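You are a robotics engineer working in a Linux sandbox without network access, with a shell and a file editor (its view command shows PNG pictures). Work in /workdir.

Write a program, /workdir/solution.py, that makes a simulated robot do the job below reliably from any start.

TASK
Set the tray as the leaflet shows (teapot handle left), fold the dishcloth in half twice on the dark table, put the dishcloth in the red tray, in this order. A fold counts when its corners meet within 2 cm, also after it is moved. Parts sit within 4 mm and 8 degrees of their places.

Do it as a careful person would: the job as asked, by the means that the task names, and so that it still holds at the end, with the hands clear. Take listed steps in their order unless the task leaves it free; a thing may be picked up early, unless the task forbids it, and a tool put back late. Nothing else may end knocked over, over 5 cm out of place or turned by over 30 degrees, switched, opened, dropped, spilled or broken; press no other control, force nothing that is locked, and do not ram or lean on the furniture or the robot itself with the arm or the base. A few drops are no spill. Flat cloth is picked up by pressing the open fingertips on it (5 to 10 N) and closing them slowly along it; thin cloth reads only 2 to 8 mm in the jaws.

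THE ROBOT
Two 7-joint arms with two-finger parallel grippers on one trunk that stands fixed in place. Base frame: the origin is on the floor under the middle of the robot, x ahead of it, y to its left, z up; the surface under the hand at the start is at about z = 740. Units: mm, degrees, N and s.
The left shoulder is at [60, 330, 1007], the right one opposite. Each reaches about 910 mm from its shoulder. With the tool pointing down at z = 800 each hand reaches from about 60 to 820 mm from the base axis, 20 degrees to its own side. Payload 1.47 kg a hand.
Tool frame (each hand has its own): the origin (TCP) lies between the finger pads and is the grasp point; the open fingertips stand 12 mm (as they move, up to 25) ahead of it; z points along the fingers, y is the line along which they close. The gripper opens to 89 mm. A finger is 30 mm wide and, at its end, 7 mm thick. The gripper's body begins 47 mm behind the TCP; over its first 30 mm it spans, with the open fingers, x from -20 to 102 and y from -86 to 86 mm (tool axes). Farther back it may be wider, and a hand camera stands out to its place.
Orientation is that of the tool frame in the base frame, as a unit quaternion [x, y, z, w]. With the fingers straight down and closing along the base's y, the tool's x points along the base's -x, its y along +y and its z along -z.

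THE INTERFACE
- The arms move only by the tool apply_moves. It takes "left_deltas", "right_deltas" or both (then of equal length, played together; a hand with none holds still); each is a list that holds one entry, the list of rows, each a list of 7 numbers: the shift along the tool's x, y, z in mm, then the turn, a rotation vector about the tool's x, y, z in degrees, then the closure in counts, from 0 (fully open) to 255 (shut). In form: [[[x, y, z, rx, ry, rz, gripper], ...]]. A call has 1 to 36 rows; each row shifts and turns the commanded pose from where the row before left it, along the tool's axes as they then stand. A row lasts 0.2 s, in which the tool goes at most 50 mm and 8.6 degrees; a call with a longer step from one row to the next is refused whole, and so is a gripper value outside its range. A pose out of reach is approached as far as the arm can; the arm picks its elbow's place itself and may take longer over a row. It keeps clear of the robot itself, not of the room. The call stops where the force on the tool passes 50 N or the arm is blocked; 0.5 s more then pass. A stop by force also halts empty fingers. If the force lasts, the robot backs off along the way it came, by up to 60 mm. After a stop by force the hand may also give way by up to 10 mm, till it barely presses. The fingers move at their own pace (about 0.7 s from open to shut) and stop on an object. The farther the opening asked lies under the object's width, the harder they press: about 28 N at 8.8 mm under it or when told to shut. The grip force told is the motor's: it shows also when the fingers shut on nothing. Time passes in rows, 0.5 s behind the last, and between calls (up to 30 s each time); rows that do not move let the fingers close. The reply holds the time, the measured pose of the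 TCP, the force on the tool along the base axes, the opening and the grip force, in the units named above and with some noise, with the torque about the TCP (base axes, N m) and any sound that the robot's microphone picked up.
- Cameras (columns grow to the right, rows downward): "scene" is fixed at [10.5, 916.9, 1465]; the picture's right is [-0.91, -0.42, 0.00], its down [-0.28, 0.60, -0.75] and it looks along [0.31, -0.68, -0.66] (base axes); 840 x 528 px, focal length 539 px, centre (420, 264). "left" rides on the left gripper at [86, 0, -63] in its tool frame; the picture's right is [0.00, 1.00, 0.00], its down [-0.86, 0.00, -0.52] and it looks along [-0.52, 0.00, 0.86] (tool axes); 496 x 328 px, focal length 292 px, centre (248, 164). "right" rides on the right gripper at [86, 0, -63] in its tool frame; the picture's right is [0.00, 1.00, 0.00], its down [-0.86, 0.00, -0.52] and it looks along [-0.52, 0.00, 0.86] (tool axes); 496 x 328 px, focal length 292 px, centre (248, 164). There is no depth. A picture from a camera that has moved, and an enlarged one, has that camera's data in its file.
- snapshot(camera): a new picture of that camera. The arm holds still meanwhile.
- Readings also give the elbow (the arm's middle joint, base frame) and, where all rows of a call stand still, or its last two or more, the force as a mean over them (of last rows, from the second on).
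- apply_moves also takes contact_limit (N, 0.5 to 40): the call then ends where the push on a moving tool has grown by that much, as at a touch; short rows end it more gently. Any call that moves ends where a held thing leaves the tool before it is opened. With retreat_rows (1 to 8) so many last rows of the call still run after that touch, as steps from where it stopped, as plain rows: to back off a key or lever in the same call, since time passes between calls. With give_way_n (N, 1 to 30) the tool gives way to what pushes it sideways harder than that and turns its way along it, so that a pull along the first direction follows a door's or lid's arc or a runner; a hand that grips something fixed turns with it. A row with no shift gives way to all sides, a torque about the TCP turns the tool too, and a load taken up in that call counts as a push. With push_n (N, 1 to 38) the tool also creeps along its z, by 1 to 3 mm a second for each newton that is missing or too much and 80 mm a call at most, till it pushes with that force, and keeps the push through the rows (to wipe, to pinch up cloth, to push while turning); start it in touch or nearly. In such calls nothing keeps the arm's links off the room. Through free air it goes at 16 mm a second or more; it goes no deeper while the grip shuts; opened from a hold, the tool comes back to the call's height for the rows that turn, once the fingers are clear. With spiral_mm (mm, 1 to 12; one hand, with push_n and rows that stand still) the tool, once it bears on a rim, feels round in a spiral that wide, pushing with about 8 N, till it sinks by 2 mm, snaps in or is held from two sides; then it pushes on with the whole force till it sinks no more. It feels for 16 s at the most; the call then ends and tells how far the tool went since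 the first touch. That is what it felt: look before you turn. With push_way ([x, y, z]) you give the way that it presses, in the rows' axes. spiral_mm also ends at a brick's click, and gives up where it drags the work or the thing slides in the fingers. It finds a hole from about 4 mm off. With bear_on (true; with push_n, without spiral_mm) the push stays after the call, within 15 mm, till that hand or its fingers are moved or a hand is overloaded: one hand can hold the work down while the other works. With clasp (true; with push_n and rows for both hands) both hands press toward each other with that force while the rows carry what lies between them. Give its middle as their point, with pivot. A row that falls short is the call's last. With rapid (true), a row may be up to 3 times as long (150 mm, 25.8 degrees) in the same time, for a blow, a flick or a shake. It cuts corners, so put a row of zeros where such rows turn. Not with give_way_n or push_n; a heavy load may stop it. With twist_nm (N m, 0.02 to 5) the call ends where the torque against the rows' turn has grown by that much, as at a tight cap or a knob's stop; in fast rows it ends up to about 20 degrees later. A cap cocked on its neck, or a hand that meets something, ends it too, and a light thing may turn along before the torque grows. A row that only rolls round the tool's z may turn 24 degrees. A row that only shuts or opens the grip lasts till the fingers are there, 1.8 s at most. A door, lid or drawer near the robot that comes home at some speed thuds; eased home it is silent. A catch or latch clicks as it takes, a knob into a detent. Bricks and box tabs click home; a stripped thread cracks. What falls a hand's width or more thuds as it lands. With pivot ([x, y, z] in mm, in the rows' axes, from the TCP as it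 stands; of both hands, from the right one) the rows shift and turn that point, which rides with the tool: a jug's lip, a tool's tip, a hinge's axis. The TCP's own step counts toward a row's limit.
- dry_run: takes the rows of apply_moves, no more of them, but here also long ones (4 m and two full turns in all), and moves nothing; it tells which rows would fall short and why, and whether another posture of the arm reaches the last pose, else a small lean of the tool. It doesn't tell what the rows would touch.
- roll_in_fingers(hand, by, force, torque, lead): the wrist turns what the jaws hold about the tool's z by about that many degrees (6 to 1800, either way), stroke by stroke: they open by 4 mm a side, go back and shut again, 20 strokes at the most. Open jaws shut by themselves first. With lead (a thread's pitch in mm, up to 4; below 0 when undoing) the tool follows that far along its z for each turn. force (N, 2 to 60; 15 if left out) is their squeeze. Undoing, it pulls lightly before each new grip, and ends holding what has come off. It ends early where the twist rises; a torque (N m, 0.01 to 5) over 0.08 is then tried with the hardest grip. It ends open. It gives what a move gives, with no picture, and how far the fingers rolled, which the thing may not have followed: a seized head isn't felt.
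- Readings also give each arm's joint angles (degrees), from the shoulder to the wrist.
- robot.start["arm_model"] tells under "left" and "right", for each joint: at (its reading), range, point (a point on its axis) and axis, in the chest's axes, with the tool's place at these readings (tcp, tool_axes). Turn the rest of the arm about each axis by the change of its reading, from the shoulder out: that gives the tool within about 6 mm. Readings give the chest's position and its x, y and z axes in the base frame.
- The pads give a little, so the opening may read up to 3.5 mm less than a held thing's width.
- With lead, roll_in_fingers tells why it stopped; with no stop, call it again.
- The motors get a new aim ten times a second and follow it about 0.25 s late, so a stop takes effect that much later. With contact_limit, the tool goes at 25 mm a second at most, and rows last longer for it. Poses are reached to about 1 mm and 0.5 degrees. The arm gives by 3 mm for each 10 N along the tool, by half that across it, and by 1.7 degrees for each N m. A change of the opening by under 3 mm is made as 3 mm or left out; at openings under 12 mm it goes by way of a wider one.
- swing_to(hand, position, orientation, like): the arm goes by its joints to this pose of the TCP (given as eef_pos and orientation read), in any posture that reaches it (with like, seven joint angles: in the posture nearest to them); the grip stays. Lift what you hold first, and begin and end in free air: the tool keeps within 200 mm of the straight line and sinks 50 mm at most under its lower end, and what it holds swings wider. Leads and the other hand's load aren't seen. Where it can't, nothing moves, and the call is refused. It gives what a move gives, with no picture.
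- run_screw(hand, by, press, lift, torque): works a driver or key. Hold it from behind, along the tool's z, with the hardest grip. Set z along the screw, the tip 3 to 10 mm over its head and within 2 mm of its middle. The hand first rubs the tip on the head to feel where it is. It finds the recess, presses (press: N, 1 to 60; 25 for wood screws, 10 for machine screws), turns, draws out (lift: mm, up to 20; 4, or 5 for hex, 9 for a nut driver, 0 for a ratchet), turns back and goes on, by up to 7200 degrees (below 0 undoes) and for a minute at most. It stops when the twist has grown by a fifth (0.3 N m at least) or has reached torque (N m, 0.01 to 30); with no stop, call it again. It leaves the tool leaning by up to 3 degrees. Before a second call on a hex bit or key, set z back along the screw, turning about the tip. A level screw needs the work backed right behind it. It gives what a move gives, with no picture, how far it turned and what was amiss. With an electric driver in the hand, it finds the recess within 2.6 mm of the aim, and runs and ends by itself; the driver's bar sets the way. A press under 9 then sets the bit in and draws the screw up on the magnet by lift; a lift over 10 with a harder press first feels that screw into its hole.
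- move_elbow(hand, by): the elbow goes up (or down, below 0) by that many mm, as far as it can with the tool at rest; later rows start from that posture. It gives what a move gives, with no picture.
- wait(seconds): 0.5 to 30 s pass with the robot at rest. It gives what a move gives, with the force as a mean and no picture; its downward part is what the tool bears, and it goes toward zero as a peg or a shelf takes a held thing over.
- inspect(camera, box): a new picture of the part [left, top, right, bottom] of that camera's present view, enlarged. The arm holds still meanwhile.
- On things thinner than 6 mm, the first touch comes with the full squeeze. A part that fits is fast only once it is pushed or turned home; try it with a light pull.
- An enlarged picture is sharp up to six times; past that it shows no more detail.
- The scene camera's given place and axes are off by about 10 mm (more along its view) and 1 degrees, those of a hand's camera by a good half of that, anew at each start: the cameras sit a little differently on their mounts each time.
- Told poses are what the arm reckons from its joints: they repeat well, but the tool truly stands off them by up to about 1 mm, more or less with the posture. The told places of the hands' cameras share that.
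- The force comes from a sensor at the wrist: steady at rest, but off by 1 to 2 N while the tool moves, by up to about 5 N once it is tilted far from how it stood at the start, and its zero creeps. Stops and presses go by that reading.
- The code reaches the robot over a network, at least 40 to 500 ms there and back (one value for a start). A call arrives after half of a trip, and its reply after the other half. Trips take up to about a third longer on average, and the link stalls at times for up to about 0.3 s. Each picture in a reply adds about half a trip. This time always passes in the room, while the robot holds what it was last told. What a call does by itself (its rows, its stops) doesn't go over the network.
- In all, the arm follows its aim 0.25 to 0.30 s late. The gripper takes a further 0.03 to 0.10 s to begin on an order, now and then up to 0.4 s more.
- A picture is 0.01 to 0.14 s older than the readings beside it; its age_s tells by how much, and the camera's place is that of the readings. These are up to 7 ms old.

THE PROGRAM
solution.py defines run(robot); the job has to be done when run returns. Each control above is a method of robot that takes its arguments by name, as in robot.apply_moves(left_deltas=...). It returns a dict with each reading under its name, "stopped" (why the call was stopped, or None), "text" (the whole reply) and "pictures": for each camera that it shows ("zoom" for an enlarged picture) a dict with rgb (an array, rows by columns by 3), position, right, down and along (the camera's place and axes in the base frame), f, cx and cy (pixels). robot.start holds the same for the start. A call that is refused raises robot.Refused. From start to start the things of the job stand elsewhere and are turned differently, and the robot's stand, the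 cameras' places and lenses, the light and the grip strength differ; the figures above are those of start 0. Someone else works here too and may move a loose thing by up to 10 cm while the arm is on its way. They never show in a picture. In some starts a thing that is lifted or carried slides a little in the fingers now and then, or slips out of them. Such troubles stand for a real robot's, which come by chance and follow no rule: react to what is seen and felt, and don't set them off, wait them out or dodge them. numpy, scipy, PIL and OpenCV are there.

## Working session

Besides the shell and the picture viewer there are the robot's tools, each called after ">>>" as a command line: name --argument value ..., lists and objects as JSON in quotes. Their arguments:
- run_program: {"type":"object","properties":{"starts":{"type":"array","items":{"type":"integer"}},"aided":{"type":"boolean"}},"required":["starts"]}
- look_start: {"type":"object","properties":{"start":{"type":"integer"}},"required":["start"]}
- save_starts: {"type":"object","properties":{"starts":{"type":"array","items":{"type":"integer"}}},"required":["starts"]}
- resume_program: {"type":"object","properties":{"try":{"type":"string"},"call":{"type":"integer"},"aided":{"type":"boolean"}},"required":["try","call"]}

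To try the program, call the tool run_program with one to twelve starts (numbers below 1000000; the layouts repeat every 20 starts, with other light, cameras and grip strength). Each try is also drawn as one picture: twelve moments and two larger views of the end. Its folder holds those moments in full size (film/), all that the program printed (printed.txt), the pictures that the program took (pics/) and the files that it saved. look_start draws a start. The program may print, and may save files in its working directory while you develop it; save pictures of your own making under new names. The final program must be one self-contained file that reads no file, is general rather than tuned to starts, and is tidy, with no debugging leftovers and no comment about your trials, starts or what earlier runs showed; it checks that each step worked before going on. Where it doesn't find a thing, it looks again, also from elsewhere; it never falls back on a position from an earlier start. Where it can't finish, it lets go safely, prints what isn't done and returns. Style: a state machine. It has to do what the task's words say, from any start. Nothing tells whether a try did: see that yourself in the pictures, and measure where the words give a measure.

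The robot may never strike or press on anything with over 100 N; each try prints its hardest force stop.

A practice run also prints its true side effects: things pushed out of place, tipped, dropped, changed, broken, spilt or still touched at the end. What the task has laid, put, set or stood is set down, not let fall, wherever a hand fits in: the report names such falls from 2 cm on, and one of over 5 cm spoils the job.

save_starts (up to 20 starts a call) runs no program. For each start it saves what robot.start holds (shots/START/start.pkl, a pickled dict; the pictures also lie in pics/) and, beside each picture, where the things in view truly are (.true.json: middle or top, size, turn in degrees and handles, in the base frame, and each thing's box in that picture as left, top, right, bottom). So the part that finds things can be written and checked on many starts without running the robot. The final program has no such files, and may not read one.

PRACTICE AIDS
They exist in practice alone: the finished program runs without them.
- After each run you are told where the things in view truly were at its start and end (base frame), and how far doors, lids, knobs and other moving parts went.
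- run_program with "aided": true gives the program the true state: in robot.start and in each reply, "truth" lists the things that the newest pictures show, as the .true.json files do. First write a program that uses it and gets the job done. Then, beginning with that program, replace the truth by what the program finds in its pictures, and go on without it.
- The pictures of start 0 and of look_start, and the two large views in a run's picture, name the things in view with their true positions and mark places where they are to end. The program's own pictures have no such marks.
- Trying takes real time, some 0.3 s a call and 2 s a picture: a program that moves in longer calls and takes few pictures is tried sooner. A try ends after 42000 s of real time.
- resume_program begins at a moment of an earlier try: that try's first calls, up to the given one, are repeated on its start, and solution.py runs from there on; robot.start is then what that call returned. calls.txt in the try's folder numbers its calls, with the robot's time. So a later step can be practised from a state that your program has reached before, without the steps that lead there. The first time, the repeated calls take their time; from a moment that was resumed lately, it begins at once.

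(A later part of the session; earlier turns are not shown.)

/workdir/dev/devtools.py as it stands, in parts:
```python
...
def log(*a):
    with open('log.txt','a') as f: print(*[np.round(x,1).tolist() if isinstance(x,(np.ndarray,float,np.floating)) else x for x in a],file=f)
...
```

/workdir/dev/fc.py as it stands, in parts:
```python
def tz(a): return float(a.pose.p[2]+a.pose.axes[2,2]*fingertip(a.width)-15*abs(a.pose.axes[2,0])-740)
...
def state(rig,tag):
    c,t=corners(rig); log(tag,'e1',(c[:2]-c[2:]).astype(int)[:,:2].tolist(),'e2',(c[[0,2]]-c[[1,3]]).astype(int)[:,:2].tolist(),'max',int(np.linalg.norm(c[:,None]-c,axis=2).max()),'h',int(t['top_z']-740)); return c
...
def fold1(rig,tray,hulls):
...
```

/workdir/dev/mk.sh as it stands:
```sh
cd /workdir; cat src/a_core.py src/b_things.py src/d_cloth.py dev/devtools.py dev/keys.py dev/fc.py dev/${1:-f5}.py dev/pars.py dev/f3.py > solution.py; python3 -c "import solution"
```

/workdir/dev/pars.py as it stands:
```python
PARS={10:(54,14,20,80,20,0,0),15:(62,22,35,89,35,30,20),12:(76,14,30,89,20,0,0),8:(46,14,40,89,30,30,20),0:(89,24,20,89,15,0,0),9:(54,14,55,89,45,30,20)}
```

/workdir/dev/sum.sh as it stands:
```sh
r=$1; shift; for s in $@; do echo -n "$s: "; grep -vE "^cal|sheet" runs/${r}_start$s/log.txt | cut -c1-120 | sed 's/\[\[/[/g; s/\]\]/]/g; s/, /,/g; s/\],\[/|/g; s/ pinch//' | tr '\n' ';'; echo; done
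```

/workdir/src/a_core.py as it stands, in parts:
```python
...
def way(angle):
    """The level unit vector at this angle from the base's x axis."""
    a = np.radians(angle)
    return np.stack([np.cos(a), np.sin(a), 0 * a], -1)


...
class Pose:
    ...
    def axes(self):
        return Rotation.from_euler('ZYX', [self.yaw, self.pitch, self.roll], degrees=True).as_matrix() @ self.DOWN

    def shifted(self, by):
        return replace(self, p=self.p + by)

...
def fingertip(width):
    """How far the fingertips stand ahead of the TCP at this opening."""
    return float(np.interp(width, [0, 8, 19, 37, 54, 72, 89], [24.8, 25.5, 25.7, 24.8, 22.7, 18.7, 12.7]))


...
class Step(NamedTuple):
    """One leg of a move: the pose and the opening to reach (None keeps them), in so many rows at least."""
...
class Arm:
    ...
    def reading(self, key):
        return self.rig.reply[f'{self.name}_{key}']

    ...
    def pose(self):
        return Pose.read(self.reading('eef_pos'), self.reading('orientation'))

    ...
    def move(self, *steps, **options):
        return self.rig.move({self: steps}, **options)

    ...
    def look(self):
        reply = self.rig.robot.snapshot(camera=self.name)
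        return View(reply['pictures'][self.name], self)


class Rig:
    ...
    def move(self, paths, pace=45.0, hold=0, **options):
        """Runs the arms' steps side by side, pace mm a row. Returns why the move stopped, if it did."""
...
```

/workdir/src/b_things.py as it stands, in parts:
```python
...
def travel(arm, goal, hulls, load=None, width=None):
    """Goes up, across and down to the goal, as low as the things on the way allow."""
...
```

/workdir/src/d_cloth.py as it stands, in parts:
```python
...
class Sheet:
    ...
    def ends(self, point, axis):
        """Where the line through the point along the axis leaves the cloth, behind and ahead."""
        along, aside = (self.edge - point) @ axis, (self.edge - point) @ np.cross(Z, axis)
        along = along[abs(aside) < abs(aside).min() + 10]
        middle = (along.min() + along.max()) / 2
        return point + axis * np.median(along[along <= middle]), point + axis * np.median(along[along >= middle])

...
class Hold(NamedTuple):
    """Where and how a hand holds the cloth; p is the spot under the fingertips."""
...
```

View /workdir/dev/a.png

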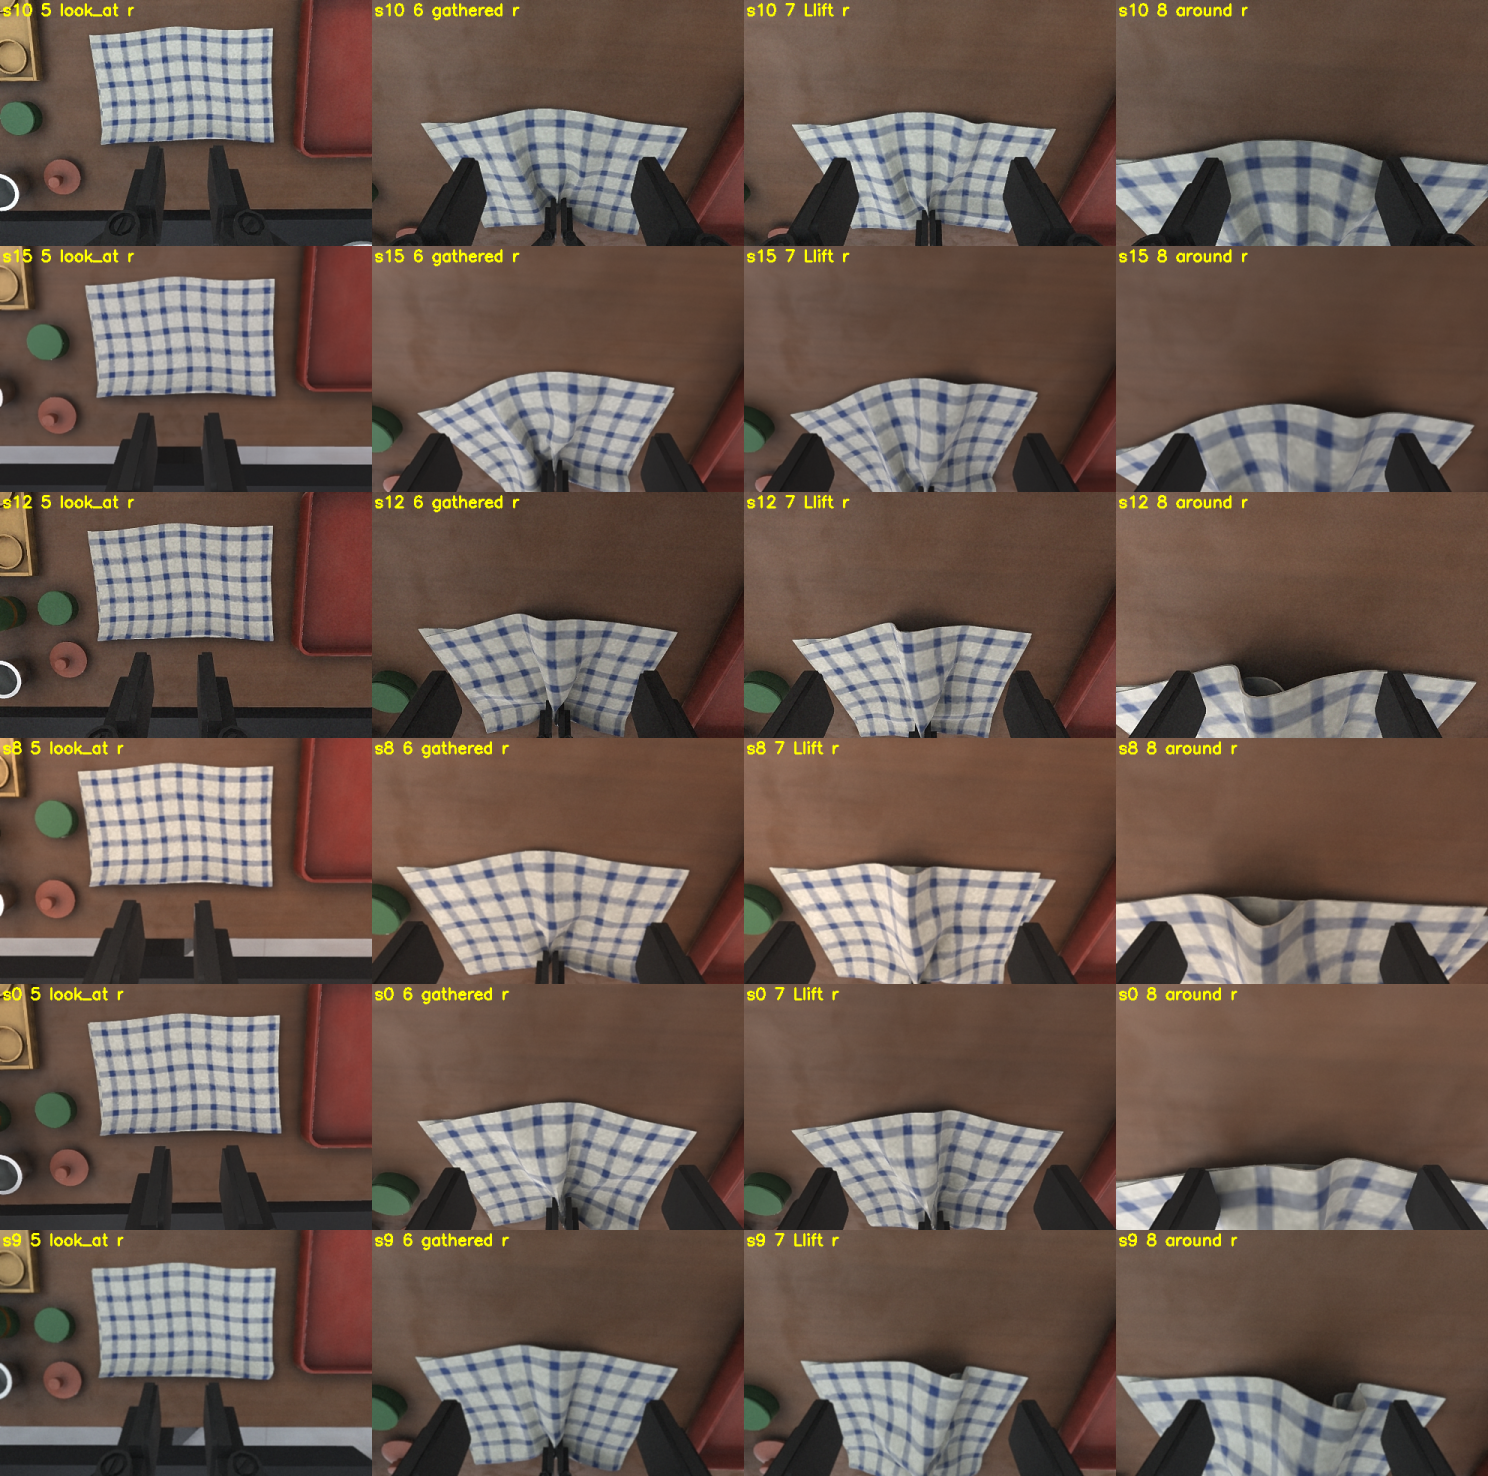

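```bash
cd /workdir; sed -n 3,12p dev/e3.py | cut -c1-330; sed -n 3,8p dev/e5.py | cut -c1-330; for r in 024 025 026; do sh dev/sum.sh $r 10 15 12 8 0 9 | cut -c1-420; done
```

```text
    key=round(robot.start['left_eef_pos'][0])
    #            W  tail iny zend tilt open diag
    par={392:(30,5,15,12,0,80,0),386:(30,5,15,25,25,80,0),466:(40,8,15,20,0,89,0),442:(24,4,15,10,0,60,0),407:(30,18,0,15,0,80,1),420:(30,5,15,12,0,80,2)}[key]
    W,tail,iny,zend,tilt,wo,diag=par; H=110
    log('PARAM',key,par)
    C,t=cloth(b); C0=C
    home(b,'right',[420,C[:,1].min()-50,1000],Rz(120)@DOWN)
    home(b,'left',[420,C[:,1].max()+150,1000],Rz(120)@DOWN)
    ix=C[:,0].argsort(); n=ix[:2][C[ix[:2],1].argsort()]; f=ix[2:][C[ix[2:],1].argsort()]
    NR,NL=C[n]; FR,FL=C[f]
    #       mode W  tail iny zend tilt open yawturn
    par={9:('x',36,9,18,12,0,80,0),11:('x',36,9,18,25,35,80,0),8:('y',36,9,8,15,40,70,0),10:('d',36,16,0,12,0,70,90),17:('e',36,-8,18,12,20,70,0),1:('r',30,22,0,12,0,70,90)}[sn]
    mode,W,tail,iny,zend,tilt,wo,yt=par; H=110
    log('PARAM',sn,par)
    C,t=cloth(b)
    home(b,'right',[420,C[:,1].min()-50,1000],Rz(120)@DOWN)
10: PAR (50,9,7,5,50,12); w 2.2 2.2;fold1 e1 [-5,0|2,1] e2 [1,-274|8,-273] max 274 h 18; z [1.6,2.6] [1.6,2.4] w [5.9,5.9];lifted e1 [-3,2|1,1] e2 [1,-223|5,-224] max 225 h 33; w 5.9 5.9;down e1 [-3,0|3,3] e2 [5,-100|11,-97] max 100 h 27; w 5.9 5.9; z 6.2 7.8 [-0.2,-0.2,0.0] [-0.2,-0.3,1.9];fold2 e1 [7,3|3,3] e2 [-15,-60|-19,-60] max 68 h 111;
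15: PAR (40,9,7,5,44,12); w 2.5 2.5;fold1 e1 [-6,1|1,2] e2 [0,-274|7,-273] max 275 h 18; z [2.6,1.9] [1.9,2.0] w [0.0,5.1];lifted e1 [-8,-30|0,2] e2 [4,-244|12,-212] max 244 h 32; w 0.0 2.1;down e1 [0,-186|0,3] e2 [14,-237|14,-48] max 237 h 43; w 0.0 2.1; z 7.1 6.5 [0.0,-0.2,0.1] [0.1,0.0,0.2];fold2 e1 [16,-261|0,3] e2 [19,-270|3,-6] max 270 h 35; z [1.4] [1.6] w [4.4];lifted e1 [8,-224|0,3] e2 [11,-234|3,-7] max 239
12: PAR (50,9,9,8,56,12); w 2.3 2.3;fold1 e1 [-5,0|0,3] e2 [0,-274|5,-271] max 274 h 18; z [0.1,2.0] [0.8,2.1] w [3.6,4.3];lifted e1 [-5,3|0,4] e2 [2,-214|7,-213] max 217 h 34; w 3.2 4.3;down e1 [-8,3|4,6] e2 [9,-87|21,-84] max 91 h 35; w 3.2 4.3; z 8.4 10.3 [-0.1,-0.3,-0.1] [0.0,-0.1,0.4];fold2 e1 [-8,-1|3,7] e2 [13,-76|24,-68] max 78 h 40; z [4.9] [5.2] w [13.1];lifted e1 [-9,1|4,3] e2 [5,-66|18,-64] max 69 h 49; w
8: PAR (44,0,7,5,50,12); w 2.3 2.3;fold1 e1 [-5,1|2,1] e2 [0,-274|7,-274] max 275 h 18; z [0.2,1.2] [0.5,2.0] w [4.4,4.7];lifted e1 [-22,-49|1,1] e2 [-19,-270|4,-220] max 270 h 33; w 3.9 2.3;down e1 [-102,-107|1,1] e2 [-104,-154|-1,-46] max 185 h 38; w 3.9 2.3; z 5.1 6.0 [-0.2,0.3,0.0] [0.5,-0.1,-0.3];fold2 e1 [-115,-124|1,2] e2 [-119,-133|-3,-7] max 178 h 32; z [2.8] [5.1] w [6.5];lifted e1 [-71,-99|4,0] e2 [-77,-10
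0: PAR (50,-6,7,5,50,12); w 2.3 3.0;fold1 e1 [-8,-1|4,-1] e2 [-5,-274|7,-274] max 275 h 18; z [0.7,1.8] [1.0,2.1] w [7.2,4.9];lifted e1 [-9,1|4,0] e2 [-10,-221|3,-222] max 222 h 35; w 4.6 4.9;down e1 [-9,0|2,2] e2 [-4,-50|7,-48] max 51 h 36; w 4.6 4.9; z 5.7 6.7 [-0.5,0.2,0.5] [0.0,-0.3,0.2];fold2 e1 [-11,-12|-1,2] e2 [-8,-23|2,-9] max 31 h 32; z [2.0] [3.0] w [13.7];lifted e1 [-9,-18|-2,2] e2 [-6,-36|1,-16] max 41 h
9: PAR (36,7,9,8,60,12); w 2.5 2.5;fold1 e1 [-6,2|0,3] e2 [-10,-274|-4,-273] max 276 h 18; z [1.1,1.5] [1.0,2.2] w [5.6,4.3];lifted e1 [-32,-24|0,3] e2 [-41,-255|-9,-228] max 258 h 31; w 2.5 2.5;down e1 [-35,-31|-2,4] e2 [-37,-85|-4,-50] max 93 h 31; w 2.5 2.5; z 8.6 9.1 [0.1,0.3,0.3] [-0.2,-0.5,-0.1];fold2 e1 [-15,-15|-2,4] e2 [-25,-30|-12,-11] max 43 h 33; z [1.4] [2.7] w [11.5];lifted e1 [-15,-29|-2,4] e2 [-26,-41
10: PAR (50,9,7,4,56,10,0); w 2.2 2.2;fold1 e1 [-4,1|1,1] e2 [4,-273|9,-273] max 274 h 18; z [2.6,2.7] [1.6,2.9] w [5.5,4.4];lifted e1 [-3,4|1,3] e2 [8,-224|12,-225] max 228 h 43; w 5.5 4.4;hang e1 [-3,3|11,-11] e2 [39,-19|53,-33] max 215 h 248;laid e1 [-3,3|14,-28] e2 [45,117|62,86] max 131 h 72; d [-54.0,0.2]; d [-49.5,12.7];down e1 [-3,3|18,-23] e2 [-8,60|13,34] max 60 h 32; w 5.5 4.4; spread z [5.5,7.2] [1.9,4.3]
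15: PAR (56,9,7,7,62,10,0); w 2.5 2.5;fold1 e1 [-7,0|1,0] e2 [-1,-273|7,-273] max 273 h 18; z [2.6,2.0] [1.4,2.3] w [2.5,6.5];lifted e1 [-4,5|1,3] e2 [-1,-223|4,-225] max 228 h 43; w 2.5 6.1;hang e1 [-2,3|7,-12] e2 [-13,-17|-4,-32] max 210 h 241;laid e1 [-3,4|6,-10] e2 [-11,123|-2,109] max 129 h 72; d [-0.5,-14.0]; d [-0.5,-14.0];down e1 [-4,2|6,-10] e2 [-12,54|-2,42] max 55 h 32; w 2.5 4.4; spread z [5.4,5.0] [2.4,3
12: PAR (62,9,9,4,50,10,0); w 2.3 2.3;fold1 e1 [-8,0|2,0] e2 [-1,-274|9,-274] max 274 h 18; z [0.1,1.9] [0.5,2.0] w [12.8,12.8];lifted e1 [-14,-20|2,2] e2 [-2,-242|14,-220] max 242 h 42; w 12.1 12.8;STOP 88.1 the move fell short [('left',[321.0,-206.0,987.0|47.0,22.0,26.0,88.0,-22.0,69.0,-102.0]),('right';hang e1 [-111,-39|-98,78] e2 [-10,-134|3,-17] max 245 h 239;laid e1 [-135,-56|-96,71] e2 [-30,-36|9,91] max 146 h
8: PAR (50,9,9,7,68,10,0); w 2.3 2.3;fold1 e1 [-7,4|-1,3] e2 [-10,-273|-4,-274] max 277 h 20; z [0.6,1.8] [0.5,2.3] w [3.9,2.3];lifted e1 [-24,-33|-2,4] e2 [-31,-267|-9,-230] max 268 h 45; w 3.6 2.3;STOP 104.4 the move fell short [('left',[336.0,-199.0,999.0|44.0,22.0,28.0,87.0,-23.0,70.0,-103.0]),('right;hang e1 [-29,-36|-76,52] e2 [53,-101|6,-13] max 243 h 254;laid e1 [-34,9|-79,37] e2 [50,41|5,69] max 98 h 78; d [
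0: PAR (56,-6,7,4,56,10,0); w 2.3 2.3;fold1 e1 [-7,0|1,1] e2 [-1,-274|7,-273] max 274 h 18; z [0.9,1.5] [2.0,2.4] w [3.4,3.0];lifted e1 [-22,-55|0,2] e2 [-17,-272|5,-215] max 272 h 56; w 3.4 3.0;STOP 82.8 the move fell short [('left',[322.0,-200.0,1001.0|44.0,21.0,29.0,88.0,-23.0,71.0,-102.0]),('right;hang e1 [-102,7|-78,0] e2 [-30,-13|-6,-20] max 253 h 266;laid e1 [-109,-18|-84,61] e2 [-35,5|-10,84] max 136 h 87; d 
9: PAR (62,-6,7,7,62,10,0); w 2.5 2.5;fold1 e1 [-5,3|-1,3] e2 [4,-274|8,-274] max 277 h 18; z [0.8,1.3] [1.2,2.1] w [3.7,5.9];lifted e1 [-4,0|-1,4] e2 [1,-216|4,-212] max 219 h 58; w 3.7 3.1;STOP 90.2 the move fell short [('left',[340.0,-196.0,994.0|42.0,22.0,30.0,88.0,-24.0,70.0,-102.0]),('right';hang e1 [-4,0|-20,2] e2 [-8,-26|-24,-24] max 249 h 266;laid e1 [-4,0|-11,19] e2 [-9,41|-16,60] max 90 h 89; d [4.9,62.4];
10: PAR (54,9,7,4,100,50,12); w 2.2 3.0;fold1 e1 [-6,0|2,1] e2 [-1,-274|7,-273] max 274 h 18; z [1.5,2.5] [2.2,2.6] w [4.4,5.2];lifted e1 [-16,-33|1,1] e2 [2,-265|19,-231] max 265 h 28; w 4.1 2.2; spread z [3.5,2.8] [0.5,2.2];undone e1 [-8,-5|2,1] e2 [7,-273|17,-267] max 273 h 18; z [1.2,1.9] [1.3,2.4] w [6.7,12.6];lifted e1 [-7,-15|2,1] e2 [2,-243|11,-227] max 243 h 29; w 6.7 12.6; spread z [1.2,2.5] [0.6,2.2];undon
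15: PAR (50,9,7,6,100,44,12); w 2.5 2.5;fold1 e1 [-6,2|0,1] e2 [1,-273|7,-274] max 275 h 18; z [1.1,2.1] [1.8,2.2] w [2.5,2.5];lifted e1 [-9,-21|0,4] e2 [-11,-257|-2,-232] max 257 h 27; w 2.5 2.5; spread z [1.5,1.9] [1.4,1.4];undone e1 [-9,3|0,4] e2 [-9,-271|0,-270] max 274 h 17; z [1.4,1.2] [1.3,1.9] w [5.1,12.7];lifted e1 [-11,2|-1,5] e2 [-13,-228|-3,-225] max 230 h 31; w 4.8 12.7; spread z [1.7,1.7] [1.1,1.9];undo
12: PAR (54,9,7,6,92,56,12); w 3.2 2.3;fold1 e1 [-5,1|3,1] e2 [1,-274|9,-274] max 275 h 18; z [0.0,1.9] [0.5,2.1] w [7.6,4.0];lifted e1 [0,5|4,5] e2 [2,-225|6,-225] max 230 h 31; w 6.5 4.0;down e1 [0,5|5,7] e2 [3,-73|8,-71] max 78 h 36;open e1 [-4,2|5,7] e2 [-1,-80|8,-75] max 82 h 39; spread z [0.9,3.7] [-0.4,3.5];swept e1 [-5,0|5,6] e2 [-9,-67|1,-61] max 67 h 40;fold2 e1 [-4,5|6,6] e2 [-9,-69|1,-68] max 74 h 39; pin
8: PAR (50,9,7,4,92,50,12); w 2.3 2.3;fold1 e1 [-5,4|-2,4] e2 [2,-273|5,-273] max 277 h 18; z [0.9,1.7] [0.7,2.3] w [2.9,2.3];lifted e1 [-14,-25|-2,5] e2 [-15,-262|-3,-232] max 262 h 26; w 2.9 2.3; spread z [1.1,2.2] [0.6,1.9];undone e1 [-13,-2|-2,6] e2 [-12,-273|-1,-265] max 273 h 17; z [0.3,1.1] [0.4,1.9] w [11.7,12.7];lifted e1 [-13,1|-2,6] e2 [-16,-227|-5,-222] max 228 h 27; w 11.7 12.7; spread z [0.7,1.8] [0.6,1
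0: PAR (46,9,7,4,100,44,12); w 2.3 2.3;fold1 e1 [-4,2|0,3] e2 [1,-274|5,-273] max 276 h 18; z [1.6,2.3] [1.7,2.2] w [2.3,2.3];lifted e1 [-15,-35|1,5] e2 [-10,-269|6,-229] max 269 h 27; w 2.3 2.3; spread z [1.5,2.3] [0.7,1.8];undone e1 [-13,-12|1,4] e2 [-9,-273|5,-257] max 273 h 19; z [1.6,2.4] [1.3,2.3] w [5.3,2.3];lifted e1 [-22,-42|1,4] e2 [-25,-268|-2,-222] max 269 h 27; w 5.3 2.3; spread z [1.4,2.4] [0.7,1.7];und
9: PAR (50,6,7,6,100,38,12); w 2.5 2.5;fold1 e1 [-5,1|1,2] e2 [0,-274|6,-273] max 275 h 18; z [1.0,1.8] [1.0,4.5] w [6.5,6.8];lifted e1 [-5,2|1,2] e2 [7,-224|13,-224] max 226 h 42; w 3.7 3.1;down e1 [-6,0|0,1] e2 [12,-74|18,-73] max 76 h 47;open e1 [-12,5|1,1] e2 [-3,-61|10,-65] max 72 h 35; spread z [3.6,3.7] [1.3,2.7];swept e1 [-11,4|-1,3] e2 [5,-61|15,-62] max 72 h 35;fold2 e1 [-11,4|-1,2] e2 [5,-61|15,-63] max 72
```

```bash
cd /workdir; grep -h -A1 "pinch bal" runs/0{17,18,21,22,23}_*/log.txt | grep -v "^--" | cut -c1-140 | paste - - | sed 's/, /,/g' | head -30; cat dev/f4.py | cut -c1-260; cat dev/e12.py | cut -c1-220 | head -40
```

```text
 pinch bal [-0.5,-0.3] z [1.2,2.4] [4.8,4.7] w [2.3,3.9] [2.3,3.9]	lifted e1 [[-3,-1],[0,13]] e2 [[-10,-217],[-7,-203]] max 217 top 798.0
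 pinch bal [1.0] z [3.3] [5.0] w [9.8] [8.6]	lifted e1 [[-24,39],[-7,17]] e2 [[-21,-4],[-4,-26]] max 45 top 818.0
 pinch bal [-0.0,-0.3] z [1.3,2.5] [2.3,2.9] w [3.0,3.7] [2.2,3.7]	lifted e1 [[-5,-12],[-2,13]] e2 [[7,-207],[10,-182]] max 207 top 805.0
 pinch bal [0.9] z [2.5] [5.5] w [6.3] [3.0]	lifted e1 [[3,18],[2,25]] e2 [[-5,-5],[-6,2]] max 25 top 795.0
 pinch bal [-0.4,-0.4] z [0.9,1.6] [1.5,1.9] w [8.9,12.7] [4.1,12.4]	lifted e1 [[0,3],[1,16]] e2 [[-20,-218],[-19,-205]] max 221 top 799.0
 pinch bal [0.7] z [3.0] [3.8] w [6.5] [3.5]	lifted e1 [[-42,1],[-53,64]] e2 [[-6,-58],[-17,5]] max 83 top 809.0
 pinch bal [-0.4,0.7] z [2.9,3.9] [5.8,6.3] w [2.8,2.5] [2.8,2.5]	lifted e1 [[-16,11],[-7,-16]] e2 [[-11,-232],[-2,-259]] max 259 top 780.0
 pinch bal [0.1] z [1.9] [2.1] w [5.9] [5.9]	lifted e1 [[-3,50],[-31,-31]] e2 [[18,-177],[-10,-258]] max 258 top 806.0
 pinch bal [-0.3,-0.6] z [0.9,2.3] [2.1,2.7] w [9.1,4.8] [4.0,4.8]	lifted e1 [[-8,2],[7,-1]] e2 [[-16,-180],[-1,-183]] max 183 top 802.0
 pinch bal [0.9] z [2.6] [9.0] w [3.6] [3.2]	lifted e1 [[-12,6],[24,10]] e2 [[-23,-4],[13,0]] max 26 top 806.0
 pinch bal [0.1,-0.3] z [1.4,1.4] [2.2,2.3] w [2.5,2.9] [2.5,2.9]	lifted e1 [[-9,-4],[-15,12]] e2 [[14,-236],[8,-220]] max 236 top 801.0
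 pinch bal [1.0] z [1.5] [1.3] w [6.8] [6.8]	lifted e1 [[-99,-72],[-166,65]] e2 [[53,-138],[-14,-1]] max 178 top 797.0
 pinch bal [-0.1,0.2] z [1.3,1.9] [2.9,2.5] w [4.4,11.8] [4.4,11.8]	lifted e1 [[-1,1],[-2,10]] e2 [[-8,-212],[-9,-203]] max 213 top 803.0
 pinch bal [1.0] z [3.5] [5.4] w [11.1] [7.8]	lifted e1 [[-40,30],[-84,81]] e2 [[18,-35],[-26,16]] max 116 top 804.0
 pinch bal [0.1,0.3] z [58.0,56.3] [47.2,48.4] w [0.0,0.0] [0.0,0.0]	lifted e1 [[-8,0],[-4,4]] e2 [[13,-269],[17,-265]] max 269 top 772.0
 pinch bal [0.5] z [1.4] [2.0] w [4.0] [4.0]	lifted e1 [[-34,18],[-45,-8]] e2 [[32,-236],[21,-262]] max 262 top 806.0
 pinch bal [-0.6,-0.2] z [47.1,45.7] [45.3,43.8] w [0.0,0.0] [0.0,0.0]	lifted e1 [[-10,0],[-18,0]] e2 [[28,-262],[20,-262]] max 264 top 781.0
 pinch bal [0.0] z [1.3] [1.7] w [5.2] [3.2]	lifted e1 [[-9,13],[-39,-21]] e2 [[37,-220],[7,-254]] max 254 top 799.0
 pinch bal [-0.1,-0.2] z [2.2,1.5] [4.0,2.2] w [7.3,7.3] [3.5,7.3]	lifted e1 [[-2,1],[-20,28]] e2 [[21,-217],[3,-190]] max 219 top 798.0
 pinch bal [0.5] z [3.4] [6.1] w [6.8] [5.9]	lifted e1 [[-6,16],[-28,39]] e2 [[3,-74],[-19,-51]] max 90 top 805.0
 pinch bal [-0.4,-0.4] z [1.0,2.1] [2.5,2.5] w [8.3,4.4] [8.1,4.4]	lifted e1 [[0,0],[-2,15]] e2 [[-20,-212],[-22,-197]] max 212 top 796.0
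 pinch bal [1.0] z [2.6] [6.2] w [3.1] [3.1]	lifted e1 [[0,8],[14,18]] e2 [[-29,-2],[-15,8]] max 30 top 806.0
 pinch bal [-0.3,-0.3] z [1.1,1.8] [2.4,2.6] w [4.7,3.7] [4.0,3.7]	lifted e1 [[-5,1],[2,10]] e2 [[-21,-215],[-14,-206]] max 216 top 796.0
 pinch bal [0.8] z [2.9] [4.1] w [4.0] [4.0]	lifted e1 [[-9,11],[-3,13]] e2 [[-34,-1],[-28,1]] max 38 top 810.0
def run(robot):
    try:
        rig=Rig(robot); L,R=rig.left,rig.right; L.asked=R.asked=54; o=[1,0,2,3]; A=[L,R]
        def cs():
            rig.reply=robot.wait(seconds=.5); return np.array([t for t in rig.reply['truth'] if t['name']=='dishcloth'][0]['own_corners'])[o]
        c0=cs()
        def st(tag):
            L.look(tag); R.look(tag); d=cs()-c0
            log(tag,rig.reply['time_s'],'w',L.width,R.width,'z',[round(float(a.pose.p[2]+a.pose.axes[2,2]*fingertip(a.width)),1) for a in A],'F',[a.reading('force')[2] for a in A],'N',d[:2,1],'F',d[2:,1])
        log([(a.pose.p,a.pose.yaw,a.pose.pitch,a.pose.roll) for a in A]); 
        rig.move({a:[Step(rows=3)] for a in A},push_n=7,bear_on=True); st('push')
        for ws in ((48,42,36),(30,24,22)):
            rig.move({a:[Step(a.pose.shifted(a.pose.axes[:,2]*(fingertip(a.asked)-fingertip(w))),w) for w in ws]+[Step()] for a in A},push_n=7,bear_on=True); st(f'g{ws[-1]}')
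        rig.move({a:[Step(a.pose.shifted(Z*5),rows=2)] for a in A}); st('raise')
        rig.move({a:[Step(width=14,rows=2)] for a in A},hold=1); st('14')
        rig.move({a:[Step(width=0)] for a in A},hold=1); st('shut')
        rig.move({a:[a.pose.shifted(Z*30)] for a in A},pace=15,hold=1); st('lift')
    finally: dump()
def run(robot):
    b=Bot(robot); sn=start_no(robot); W=46
    W2,ws,up,W3,ws3,off3={2:(54,22,6,66,26,0),18:(62,22,6,66,26,10),10:(62,28,6,76,30,0),9:(70,28,9,76,30,10),7:(54,22,4,66,26,10),8:(62,22,9,56,26,0),11:(70,34,6,66,30,0),16:(54,28,4,76,34,10)}[sn]
    C,t=cloth(b); T={t['name']:t for t in robot.start['truth']}
    tray=np.array(T['bamboo tea tray']['centre']); red=tray+[-85,-625,0]
    home(b,'right',[420,C[:,1].min()-50,1000],Rz(120)@DOWN)
    home(b,'left',[420,C[:,1].max()+150,1000],Rz(150)@DOWN)
    ix=C[:,0].argsort(); n=ix[:2][C[ix[:2],1].argsort()]; f=ix[2:][C[ix[2:],1].argsort()]; o=np.r_[n,f]
    X=np.array([1.,0,0]); Y=np.array([0,1.,0])
    def state(tag):
        c=now(b)[o]; log(tag,'e1',(c[:2]-c[2:]).astype(int)[:,:2].tolist(),'e2',(c[[0,2]]-c[[1,3]]).astype(int)[:,:2].tolist(),'max',int(np.linalg.norm(c[:,None]-c,axis=2).max()),'top',cloth(b)[1]['top_z']); return c
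    log('START',sn,W2,ws,up,W3,ws3,off3)
    NR,NL,FR,FL=C[o]
    ex=unit((FL-NL+FR-NR)*[1,1,0]); ey=np.cross(Z,ex); a=heading(ex)
    P={'left':(NL+FL)/2-ey*22,'right':(NR+FR)/2+ey*22}; R={h:Rz(90+a)@DOWN for h in P}
    pinch(b,P,R,W)
    xf=red[0]-85; yc=(tray[1]-135+red[1]+100)/2-25; half=np.linalg.norm(P['left']-P['right'])/2
    lay(b,P,{'left':np.array([xf,yc+half,0]),'right':np.array([xf,yc-half,0])},{h:Rz(90)@DOWN for h in P},-X,171.5-W/2)
    release(b,P,-X)
    NR,NL,FR,FL=c=state('fold1')
    ey=unit((NL+FL-NR-FR)*[1,1,0]); ex=np.cross(ey,Z); a=heading(ex); M=c.mean(0)-ex*85
    b.go('left',[([350,yc+280,950],Rz(30)@DOWN)])
    b.view('right',M,180,25,330); robot.snapshot(camera='right')
    R0={'right':Rz(180)@DOWN,'left':Ry(-12)@DOWN}; P={'left':M-ex*60,'right':M+ex*64}; R={h:Rz(a)@R0[h] for h in P}
    b.go('right',[(at(P['right'],870),R['right'])]); b.go('left',[(at(P['left']+Y*150,870),R['left'])])
    pinch2(b,P,R,W2,thick=4,ws=ws,up=up); robot.snapshot(camera='left'); robot.snapshot(camera='right')
    c=state('lifted'); log(' asym N,F',[round(float((c[i]+c[i+1]-2*b.pose('right')[0])@ey)) for i in (0,2)])
    lay(b,P,{'left':np.array([xf+20,yc-45,0]),'right':np.array([xf+144,yc-45,0])},R0,-Y,137-W2/2+5,zend=12)
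    release(b,P,-Y)
    c=state('fold2'); M=c.mean(0)-X*85-Y*66
    b.go('left',[([350,yc+200,950],None),([300,400,1000],Rz(90)@DOWN)])
    b.view('right',M,180,25,280); robot.snapshot(camera='right')
    P={'right':M-Y*66+Y*(W3/2-14)+X*off3}; R={'right':Rz(180)@DOWN}
    pinch2(b,P,R,W3,thick=7,ws=ws3,up=4); robot.snapshot(camera='right'); state('lifted')
    T=lambda y,z:(tcp(red+X*off3+Y*y,R['right'],z,0),None)
    b.go('right',[T(170,800),T(95,805)],step=18); robot.snapshot(camera='right')
    b.go('right',[T(35,795),T(-55,760)],step=18,hold=1); robot.snapshot(camera='right'); log(' w',widths(b,P))
    release(b,P,-Y,12); state('tray')
    b.view('right',at(red,745),180,25,280); robot.snapshot(camera='right')
```

```bash
cd /workdir; for d in runs/009_start* runs/010_start* runs/011_start*; do echo "== $d"; (cat $d/log.txt 2>/dev/null || cat $d/printed.txt) | cut -c1-150 | sed 's/, /,/g' | tail -n 5| tr '\n' ';' | cut -c1-520; echo; done; sed -n 12,40p dev/e5.py | cut -c1-200
```

```text
== runs/009_start1
lifted NR NL FR FL [[295,-262,741],[282,1,741],[632,-256,741],[617,18,742]] w 0.0 0.0 20.6 23.0 err [[-337,-6,0],[-335,-17,-1]];dragged NR NL FR FL [[295,-262,741],[282,1,741],[632,-256,741],[617,18,742]] w 0.0 0.0 20.7 22.7 err [[-337,-6,0],[-335,-17,-1]];end NR NL FR FL [[295,-262,741],[282,1,741],[632,-256,741],[617,18,742]] w 0.0 0.0 19.6 23.3 err [[-337,-6,0],[-335,-17,-1]];open NR NL FR FL [[295,-262,741],[282,1,741],[632,-256,741],[617,18,742]] w 80.0 79.6 0.0 0.0 err [[-337,-6,0],[-335,-17,-1]];up NR NL FR 

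== runs/009_start10
lifted NR NL FR FL [[259,-173,741],[245,97,741],[601,-158,741],[583,115,742]] w 0.0 0.0 21.0 21.8 err [[-342,-15,0],[-338,-18,-1]];dragged NR NL FR FL [[259,-173,741],[245,97,741],[601,-158,741],[583,115,742]] w 0.0 0.0 20.6 21.3 err [[-342,-15,0],[-338,-18,-1]];end NR NL FR FL [[259,-173,741],[245,97,741],[601,-158,741],[583,115,742]] w 0.0 0.0 21.1 21.9 err [[-342,-15,0],[-338,-18,-1]];open NR NL FR FL [[259,-173,741],[245,97,741],[601,-158,741],[583,115,742]] w 59.9 59.9 0.1 0.0 err [[-342,-15,0],[-338,-18,-1]];

== runs/009_start11
SHORT left [-7.4  1.1 22.6] ['left hand out of reach,approached as far as the arm can: row 25 (row 25: the arm is stretched; short by 8.0 mm and 1.0 ;SHORT right [-4.8  1.5 16.1] ['left hand out of reach,approached as far as the arm can: row 25 (row 25: the arm is stretched; short by 8.0 mm and 1.0;end NR NL FR FL [[291,-212,741],[294,50,741],[629,-227,741],[632,47,742]] w 0.0 0.0 22.9 23.2 err [[-338,15,0],[-338,3,-1]];open NR NL FR FL [[291,-212,741],[294,50,741],[629,-227,741],[632,47,742]] w 79.9 79.9 0.0 0.0 e

== runs/009_start17
lifted NR NL FR FL [[266,-256,741],[267,4,741],[601,-265,741],[599,8,742]] w 0.0 0.0 19.7 19.8 err [[-335,9,0],[-332,-4,-1]];dragged NR NL FR FL [[266,-256,741],[267,4,741],[601,-265,741],[599,8,742]] w 0.0 0.0 19.6 19.9 err [[-335,9,0],[-332,-4,-1]];end NR NL FR FL [[266,-256,741],[267,4,741],[601,-265,741],[599,8,742]] w 0.0 0.0 20.0 19.4 err [[-335,9,0],[-332,-4,-1]];open NR NL FR FL [[266,-256,741],[267,4,741],[601,-265,741],[599,8,742]] w 80.1 80.1 0.0 0.0 err [[-335,9,0],[-332,-4,-1]];up NR NL FR FL [[266,-25

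== runs/009_start8
lifted NR NL FR FL [[261,-208,746],[247,45,741],[573,-241,741],[587,32,742]] w 0.0 2.1 22.5 28.6 err [[-312,33,5],[-340,13,-1]];dragged NR NL FR FL [[236,-206,754],[235,44,741],[546,-249,741],[574,20,742]] w 0.0 2.1 22.8 28.0 err [[-310,43,13],[-339,24,-1]];end NR NL FR FL [[505,-236,751],[325,-114,741],[545,-249,741],[572,21,742]] w 0.0 2.1 22.5 27.3 err [[-40,13,10],[-247,-135,-1]];open NR NL FR FL [[509,-246,744],[325,-114,741],[546,-249,741],[572,21,742]] w 88.9 88.4 0.0 0.1 err [[-37,3,3],[-247,-135,-1]];up NR

== runs/009_start9
lifted NR NL FR FL [[283,-269,751],[245,-13,741],[589,-271,741],[581,3,742]] w 0.0 2.5 15.4 27.7 err [[-306,2,10],[-336,-16,-1]];dragged NR NL FR FL [[257,-269,760],[231,-15,741],[558,-290,741],[567,-16,742]] w 0.0 2.5 16.6 27.6 err [[-301,21,19],[-336,1,-1]];end NR NL FR FL [[537,-286,748],[335,-182,741],[559,-290,741],[563,-16,742]] w 0.0 2.5 16.4 28.0 err [[-22,4,7],[-228,-166,-1]];open NR NL FR FL [[520,-291,741],[335,-182,741],[559,-290,741],[563,-16,742]] w 80.0 79.7 0.0 0.1 err [[-39,-1,0],[-228,-166,-1]];up

== runs/010_start1
SHORT right [1.3 6.9 1. ] [];open NR NL FR FL [[554,-249,794],[564,-29,750],[547,-281,741],[561,-10,742]] w 70.6 69.4 err [[7,32,53],[3,-19,8]];SHORT left [ 2.2  4.5 -2.2] [];SHORT right [-2.  -5.9 -0.5] [];up NR NL FR FL [[514,-280,749],[555,-24,743],[547,-282,741],[561,-10,742]] w 70.6 69.4 err [[-33,2,8],[-6,-14,1]];

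== runs/010_start10
SHORT right [0.8 5.1 1.7] [];open NR NL FR FL [[491,-132,744],[499,67,743],[527,-149,741],[528,122,742]] w 69.9 69.9 err [[-36,17,3],[-29,-55,1]];SHORT left [ 4.2 13.7 -4.1] [];SHORT right [ -0.1 -14.1  -5.7] [];up NR NL FR FL [[502,-135,743],[498,67,744],[527,-150,741],[528,122,742]] w 69.9 69.9 err [[-25,15,2],[-30,-55,2]];

== runs/010_start11
SHORT right [-0.9  3.8  0.9] [];open NR NL FR FL [[522,-236,743],[535,28,744],[544,-240,741],[564,33,741]] w 79.7 79.9 err [[-22,4,2],[-29,-5,3]];SHORT left [  1.5   4.2 -83.9] ['left hand out of reach,approached as far as the arm can: row 2 (row 2: the arm is stretched; short by 9.0 mm and 0.0;SHORT right [  0.7  -3.4 -76.2] ['left hand out of reach,approached as far as the arm can: row 2 (row 2: the arm is stretched; short by 9.0 mm and 0.;up NR NL FR FL [[522,-236,743],[535,28,744],[544,-240,741],[564,33,741]] w

== runs/010_start17
lifted NR NL FR FL [[262,-236,752],[273,10,751],[560,-254,741],[581,11,742]] w 2.1 2.4 err [[-298,18,11],[-308,-1,9]];dragged NR NL FR FL [[242,-233,766],[254,8,766],[538,-249,741],[562,16,742]] w 2.1 2.4 err [[-296,16,25],[-308,-8,24]];end NR NL FR FL [[537,-247,754],[561,12,756],[550,-252,741],[593,11,742]] w 2.1 2.4 err [[-13,5,13],[-32,1,14]];open NR NL FR FL [[540,-249,744],[584,16,748],[584,-255,741],[627,6,742]] w 70.3 69.6 err [[-44,6,3],[-43,10,6]];up NR NL FR FL [[540,-249,744],[583,16,751],[584,-255,741]

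== runs/010_start8
SHORT right [-1.1  4.4 -1. ] [];open NR NL FR FL [[500,-199,743],[536,32,744],[551,-233,741],[563,41,742]] w 69.7 69.7 err [[-51,34,2],[-27,-9,2]];SHORT left [  2.3  10.  -66.5] ['left hand out of reach,approached as far as the arm can: row 2 (row 2: the arm is stretched; short by 17.0 mm and 0.;SHORT right [  1.9 -17.4 -55.8] ['left hand out of reach,approached as far as the arm can: row 2 (row 2: the arm is stretched; short by 17.0 mm and 0;up NR NL FR FL [[500,-199,743],[536,32,744],[551,-233,741],[563,41,742]] 

== runs/010_start9
dragged NR NL FR FL [[260,-261,753],[258,-3,755],[554,-278,741],[554,-5,742]] w 2.5 2.5 err [[-294,17,12],[-296,2,13]];end NR NL FR FL [[529,-270,744],[524,-8,745],[554,-278,741],[555,-5,741]] w 2.5 2.5 err [[-25,8,3],[-31,-3,4]];SHORT right [2.4 2.8 2.1] [];open NR NL FR FL [[535,-272,745],[523,-12,744],[554,-278,741],[555,-5,742]] w 79.7 79.7 err [[-19,6,4],[-32,-7,2]];up NR NL FR FL [[535,-272,745],[523,-12,744],[554,-278,741],[555,-5,742]] w 79.7 79.7 err [[-19,6,4],[-32,-7,2]];

== runs/011_start1
SHORT right [  0.7 -19.4   0.9] ['right hand out of reach,approached as far as the arm can: row 9 (row 9: joint 1 at its end (1 is at the shoulder); ;SHORT left [-0.8 13.2  6.7] ['left hand out of reach,approached as far as the arm can: row 13 (row 13: the arm is stretched; short by 16.0 mm and 3.0;SHORT right [  0.1  31.3 -74.1] ['left hand out of reach,approached as far as the arm can: row 4 (row 4: the arm is stretched; short by 14.0 mm and 0;SHORT left [ -0.7  44.9 -79.4] ['left hand out of reach,approached as 

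== runs/011_start10
flat NR NL FR FL [[261,-175,741],[243,98,741],[604,-158,741],[586,115,742]] e1 [[-343,-17],[-343,-17]] e2 [[18,-273],[18,-273]]; pinch W 85 bal [np.float64(-0.41),np.float64(-0.36)] z [740.6,741.3] F [8.9,6.9] w [3.3,3.7] [3.3,3.7];lifted NR NL FR FL [[302,-172,741],[289,102,741],[563,-163,741],[550,110,742]] e1 [[-261,-9],[-261,-8]] e2 [[13,-274],[13,-273]];fold1 NR NL FR FL [[464,-151,741],[447,122,741],[467,-157,743],[448,116,743]] e1 [[-3,6],[-1,6]] e2 [[17,-273],[19,-273]];SHORT right [-41.1  -2.9  38. ] ['rig

== runs/011_start11
SHORT right [ -3.1 -79.1   0.8] ['right hand out of reach,approached as far as the arm can: row 7 (row 7: joint 1,6 at its end (1 is at the shoulder;SHORT left [ -1.9 -63.    0.8] ['right hand out of reach,approached as far as the arm can: row 7 (row 7: joint 1,6 at its end (1 is at the shoulder);SHORT right [  1.8 107.3  98.4] ['right hand out of reach,approached as far as the arm can: row 2 (row 2: joint 1,6 at its end (1 is at the shoulder;SHORT left [  4.3 126.2  88.4] ['right hand out of reach,approached as fa

== runs/011_start12
lifted NR NL FR FL [[213,-211,741],[217,63,741],[489,-230,741],[515,42,742]] e1 [[-276,19],[-298,21]] e2 [[-4,-274],[-26,-272]];fold1 NR NL FR FL [[471,-208,741],[480,66,741],[455,-219,743],[479,53,744]] e1 [[16,11],[1,13]] e2 [[-9,-274],[-24,-272]]; pinch W 60 bal [np.float64(-0.38)] z [741.4] F [7.8] w [12.4] [12.4];lifted NR NL FR FL [[477,-187,741],[478,48,741],[462,-193,743],[477,25,743]] e1 [[15,6],[1,23]] e2 [[-1,-235],[-15,-218]];fold2 NR NL FR FL [[385,-138,741],[435,66,741],[447,-64,743],[387,-38,770]] e1

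== runs/011_start8
fold1 NR NL FR FL [[450,-209,741],[452,64,741],[456,-224,742],[479,48,741]] e1 [[-6,15],[-27,16]] e2 [[-2,-273],[-23,-272]]; pinch W 70 bal [np.float64(-0.3)] z [741.2] F [9.0] w [12.0] [11.7];lifted NR NL FR FL [[453,-189,741],[447,46,741],[466,-190,741],[473,24,741]] e1 [[-13,1],[-26,22]] e2 [[6,-235],[-7,-214]];SHORT right [ -0.6 -45.9   0. ] ['right hand out of reach,approached as far as the arm can: row 8 (row 8: joint 1 at its end (1 is at the shoulder); ;fold2 NR NL FR FL [[422,-171,741],[417,34,741],[466,-8

== runs/011_start9
SHORT right [ -69.5 -102.3 -139.4] ['right hand out of reach,approached as far as the arm can: row 3 (row 3: joint 1,5 at its end (1 is at the shoul; pinch W 50 bal [np.float64(0.09)] z [741.6] F [7.5] w [10.8] [10.5];lifted NR NL FR FL [[479,-232,741],[467,3,741],[483,-229,742],[460,-4,744]] e1 [[-4,-3],[7,7]] e2 [[12,-235],[23,-225]];SHORT right [  1.1 -18.2   1. ] ['right hand out of reach,approached as far as the arm can: row 10 (row 10: joint 1 at its end (1 is at the shoulder);fold2 NR NL FR FL [[393,-169,741

    ex=unit((FL-NL)*[1,1,0]); ey=np.cross(Z,ex); a=heading(ex)
    inx=W/2+tail; sg={'left':-1,'right':1}; ci={'left':1,'right':0}
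    yaw={'left':90,'right':90}
    if mode=='d': inx=iny=inx/2**.5; yaw={'left':225,'right':135}
    if mode=='r': inx=iny=tail/2**.5; yaw={'left':135,'right':45}
    if mode=='y': inx,iny=iny,inx; yaw={'left':180,'right':180}
    R={h:Rz(yaw[h]+a)@DOWN for h in b.g}
    def at(p,z): return np.r_[p[:2],z]
    def now():
        b.last=robot.wait(seconds=.5); return cloth(b)[0]
    def pics(tag,sc=True,hand=False):
        if sc: b.zoom('scene',(NL+FR)/2+[0,0,50],190)
        if hand: robot.snapshot(camera='right')
        c=now(); r=b.last
        log(tag,'NR NL FR FL',c[np.r_[n,f]].astype(int).tolist(),'w',r['left_gripper_width'],r['right_gripper_width'],'err',(c[n]-c[f]).astype(int).tolist())
        return c
    P={}
    for h in ('left','right'):
        for k in range(3):
            c=now(); w=W+10*k
            P[h]=c[n[ci[h]]]+ex*(inx+(5*k if mode in'xe' else 0))+ey*sg[h]*(iny+(5*k if mode=='y' else 0))
            b.go(h,[(at(P[h],860),R[h],G(w)),(at(P[h],775),R[h]),(at(P[h],744+tip(w)),R[h])],hold=1)
            r0=b.last
            r=b.go(h,[(None,None,None,3)],push_n=8,bear_on=True)
            bal=(R[h].T@(np.array(r[h+'_ft_torque'])-r0[h+'_ft_torque']))[0]/(8*(w+7)/2000)
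            r2=b.go(h,[(None,None,G(14),4),(None,None,255,1),(None,None,255,2)],push_n=8)
            robot.snapshot(camera=h)
            b.go(h,[(at(P[h],780),R[h])],step=15,hold=1); b.c[h]=(b.pose(h)[0],b.c[h][1])
            log(h,k,'bal %.2f'%bal,'z %.1f'%(r[h+'_eef_pos'][2]-tip(w)),'F',r[h+'_force'],'w',r2[h+'_gripper_width'],b.last[h+'_gripper_width'])
```

```bash
cd /workdir; cat > dev/f9.py <<'EOF'
def stroke(rig,holds,w0,w1,F,anchor,tilt,thick=4,step=6,up=None,shut=False):
    """anchor: direction of the finger that stays; tilt: the moving finger is lower by this angle"""
    roll={a:tilt*float(way(h.yaw+90)@anchor) for a,h in holds.items()}
    if up: rig.move({a:[Step(h.pose(up,w0,0,roll[a]),w0,3),h.pose(30,w0,0,roll[a])] for a,h in holds.items()},hold=2)
    rig.move({a:[h.pose(thick+4,w0,0,roll[a])] for a,h in holds.items()},pace=8,hold=2)
    t0={a:(np.array(a.reading('ft_torque')),np.array(a.reading('force'))) for a in holds}
    rig.move({a:[Step(rows=5)] for a in holds},push_n=F,bear_on=True)
    def bal(a):
        f=np.array(a.reading('force'))-t0[a][1]; t=np.array(a.reading('ft_torque'))-t0[a][0]
        return round(float(-(t*1000-np.cross(a.pose.axes[:,2]*fingertip(a.width),f))@np.cross(anchor,Z)/max(f[2],1)/((a.width+7)/2)),1)
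    z=[round(tz(a),1) for a in holds]; b=[bal(a) for a in holds]
    ws=np.linspace(w0,w1,int(abs(w0-w1)/step)+2)[1:].tolist()+([0] if shut else [])
    rig.move({a:[Step(a.pose.shifted(a.pose.axes[:,2]*(fingertip(w0)-fingertip(max(w,4)))+a.pose.axes[:,1]*np.sign(a.pose.axes[:,1]@anchor)*(w0-max(w,4 if shut else 0))/2),w) for w in ws] for a in holds},hold=2,push_n=F,bear_on=True)
    log(' z',z,[round(tz(a),1) for a in holds],'bal',b,'w',[a.width for a in holds])
def cloth_job(rig,tray,hulls,par,yoff=0):
    L,R=rig.left,rig.right
    W2,tail,tilt,F,sweeps=par; log('PAR',par)
    s,xf,yc,red=fold1(rig,tray,hulls)
    a,b=s.ends(s.centre,s.x); E={L:s.ends(a+s.x*25,s.y),R:s.ends(b-s.x*23,s.y)}; u=s.y; m=tail+W2
    yaws={R:(s.turn+180,0),L:(s.turn,-12)}
    holds={h:Hold(E[h][0]+u*(tail+W2/2),*yaws[h]) for h in (L,R)}
    travel(R,holds[R].pose(110,W2),hulls,width=W2); travel(L,holds[L].pose(110,W2,Y*150),hulls,width=W2)
    A={h:Hold(E[h][0]+u*m,*yaws[h]) for h in holds}; B={h:Hold(E[h][1]-u*(m-2),*yaws[h]) for h in holds}
    for k in range(3):
        stroke(rig,holds,W2,14,F,u,tilt,up=85,shut=True)
        rig.move({h:[A[h].pose(20)] for h in holds},pace=8,hold=1); R.look('lifted2'); c=state(rig,'lifted'); log(' w',L.width,R.width)
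        if abs(c[0,1]-c[2,1])<12 and 2<R.width<9 and L.width>2: break
        rig.move({h:[A[h].pose(6)] for h in holds},pace=5,hold=1)
        rig.move({h:[Step(A[h].pose(6,w,-u*w/2),w) for w in (15,30,45)]+[A[h].pose(60,45,-u*22)] for h in holds},pace=12); c=state(rig,'undone'); R.look('undone')
    rig.move({h:[A[h].pose(25,0,u*15),A[h].pose(48,0,u*45),B[h].pose(48,0,-u*35),B[h].pose(25,0,-u*8),B[h].pose(13)] for h in holds},pace=12,hold=2); state(rig,'down')
    rig.move({h:[Step(B[h].pose(13,w,u*(w-4)/2),w) for w in (20,35,50)]+[B[h].pose(35,50,u*35),B[h].pose(70,50,u*35)] for h in holds},pace=12,hold=1); R.look('open'); state(rig,'open')
    for pin,F2,t2 in sweeps:
        Q={h:Hold(E[h][1]-u*pin,*yaws[h]) for h in holds}
        stroke(rig,Q,0,89,F2,-u,t2,thick=6,up=65)
        rig.move({h:[h.pose.shifted(Z*15),h.pose.shifted(Z*70)] for h in holds},pace=12); R.look('swept'); c=state(rig,'swept')
EOF
echo "PARS={10:(56,-5,2.5,7,[(75,4,0),(75,4,0),(70,6,0)]),15:(56,-5,4,7,[(75,6,-2),(75,6,-2),(70,6,0)]),12:(68,-5,2.5,7,[(85,3,0),(85,3,0),(75,6,1)]),8:(56,-5,2.5,7,[(75,7,0),(75,7,0),(65,4,0)]),0:(44,-5,3,7,[(65,4,-1),(65,4,-1),(65,6,0)]),9:(56,-5,2.5,10,[(75,4,1),(75,4,1),(60,4,0)])}" > dev/pars.py; sh dev/mk.sh f9
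```

```text
(no output)
```

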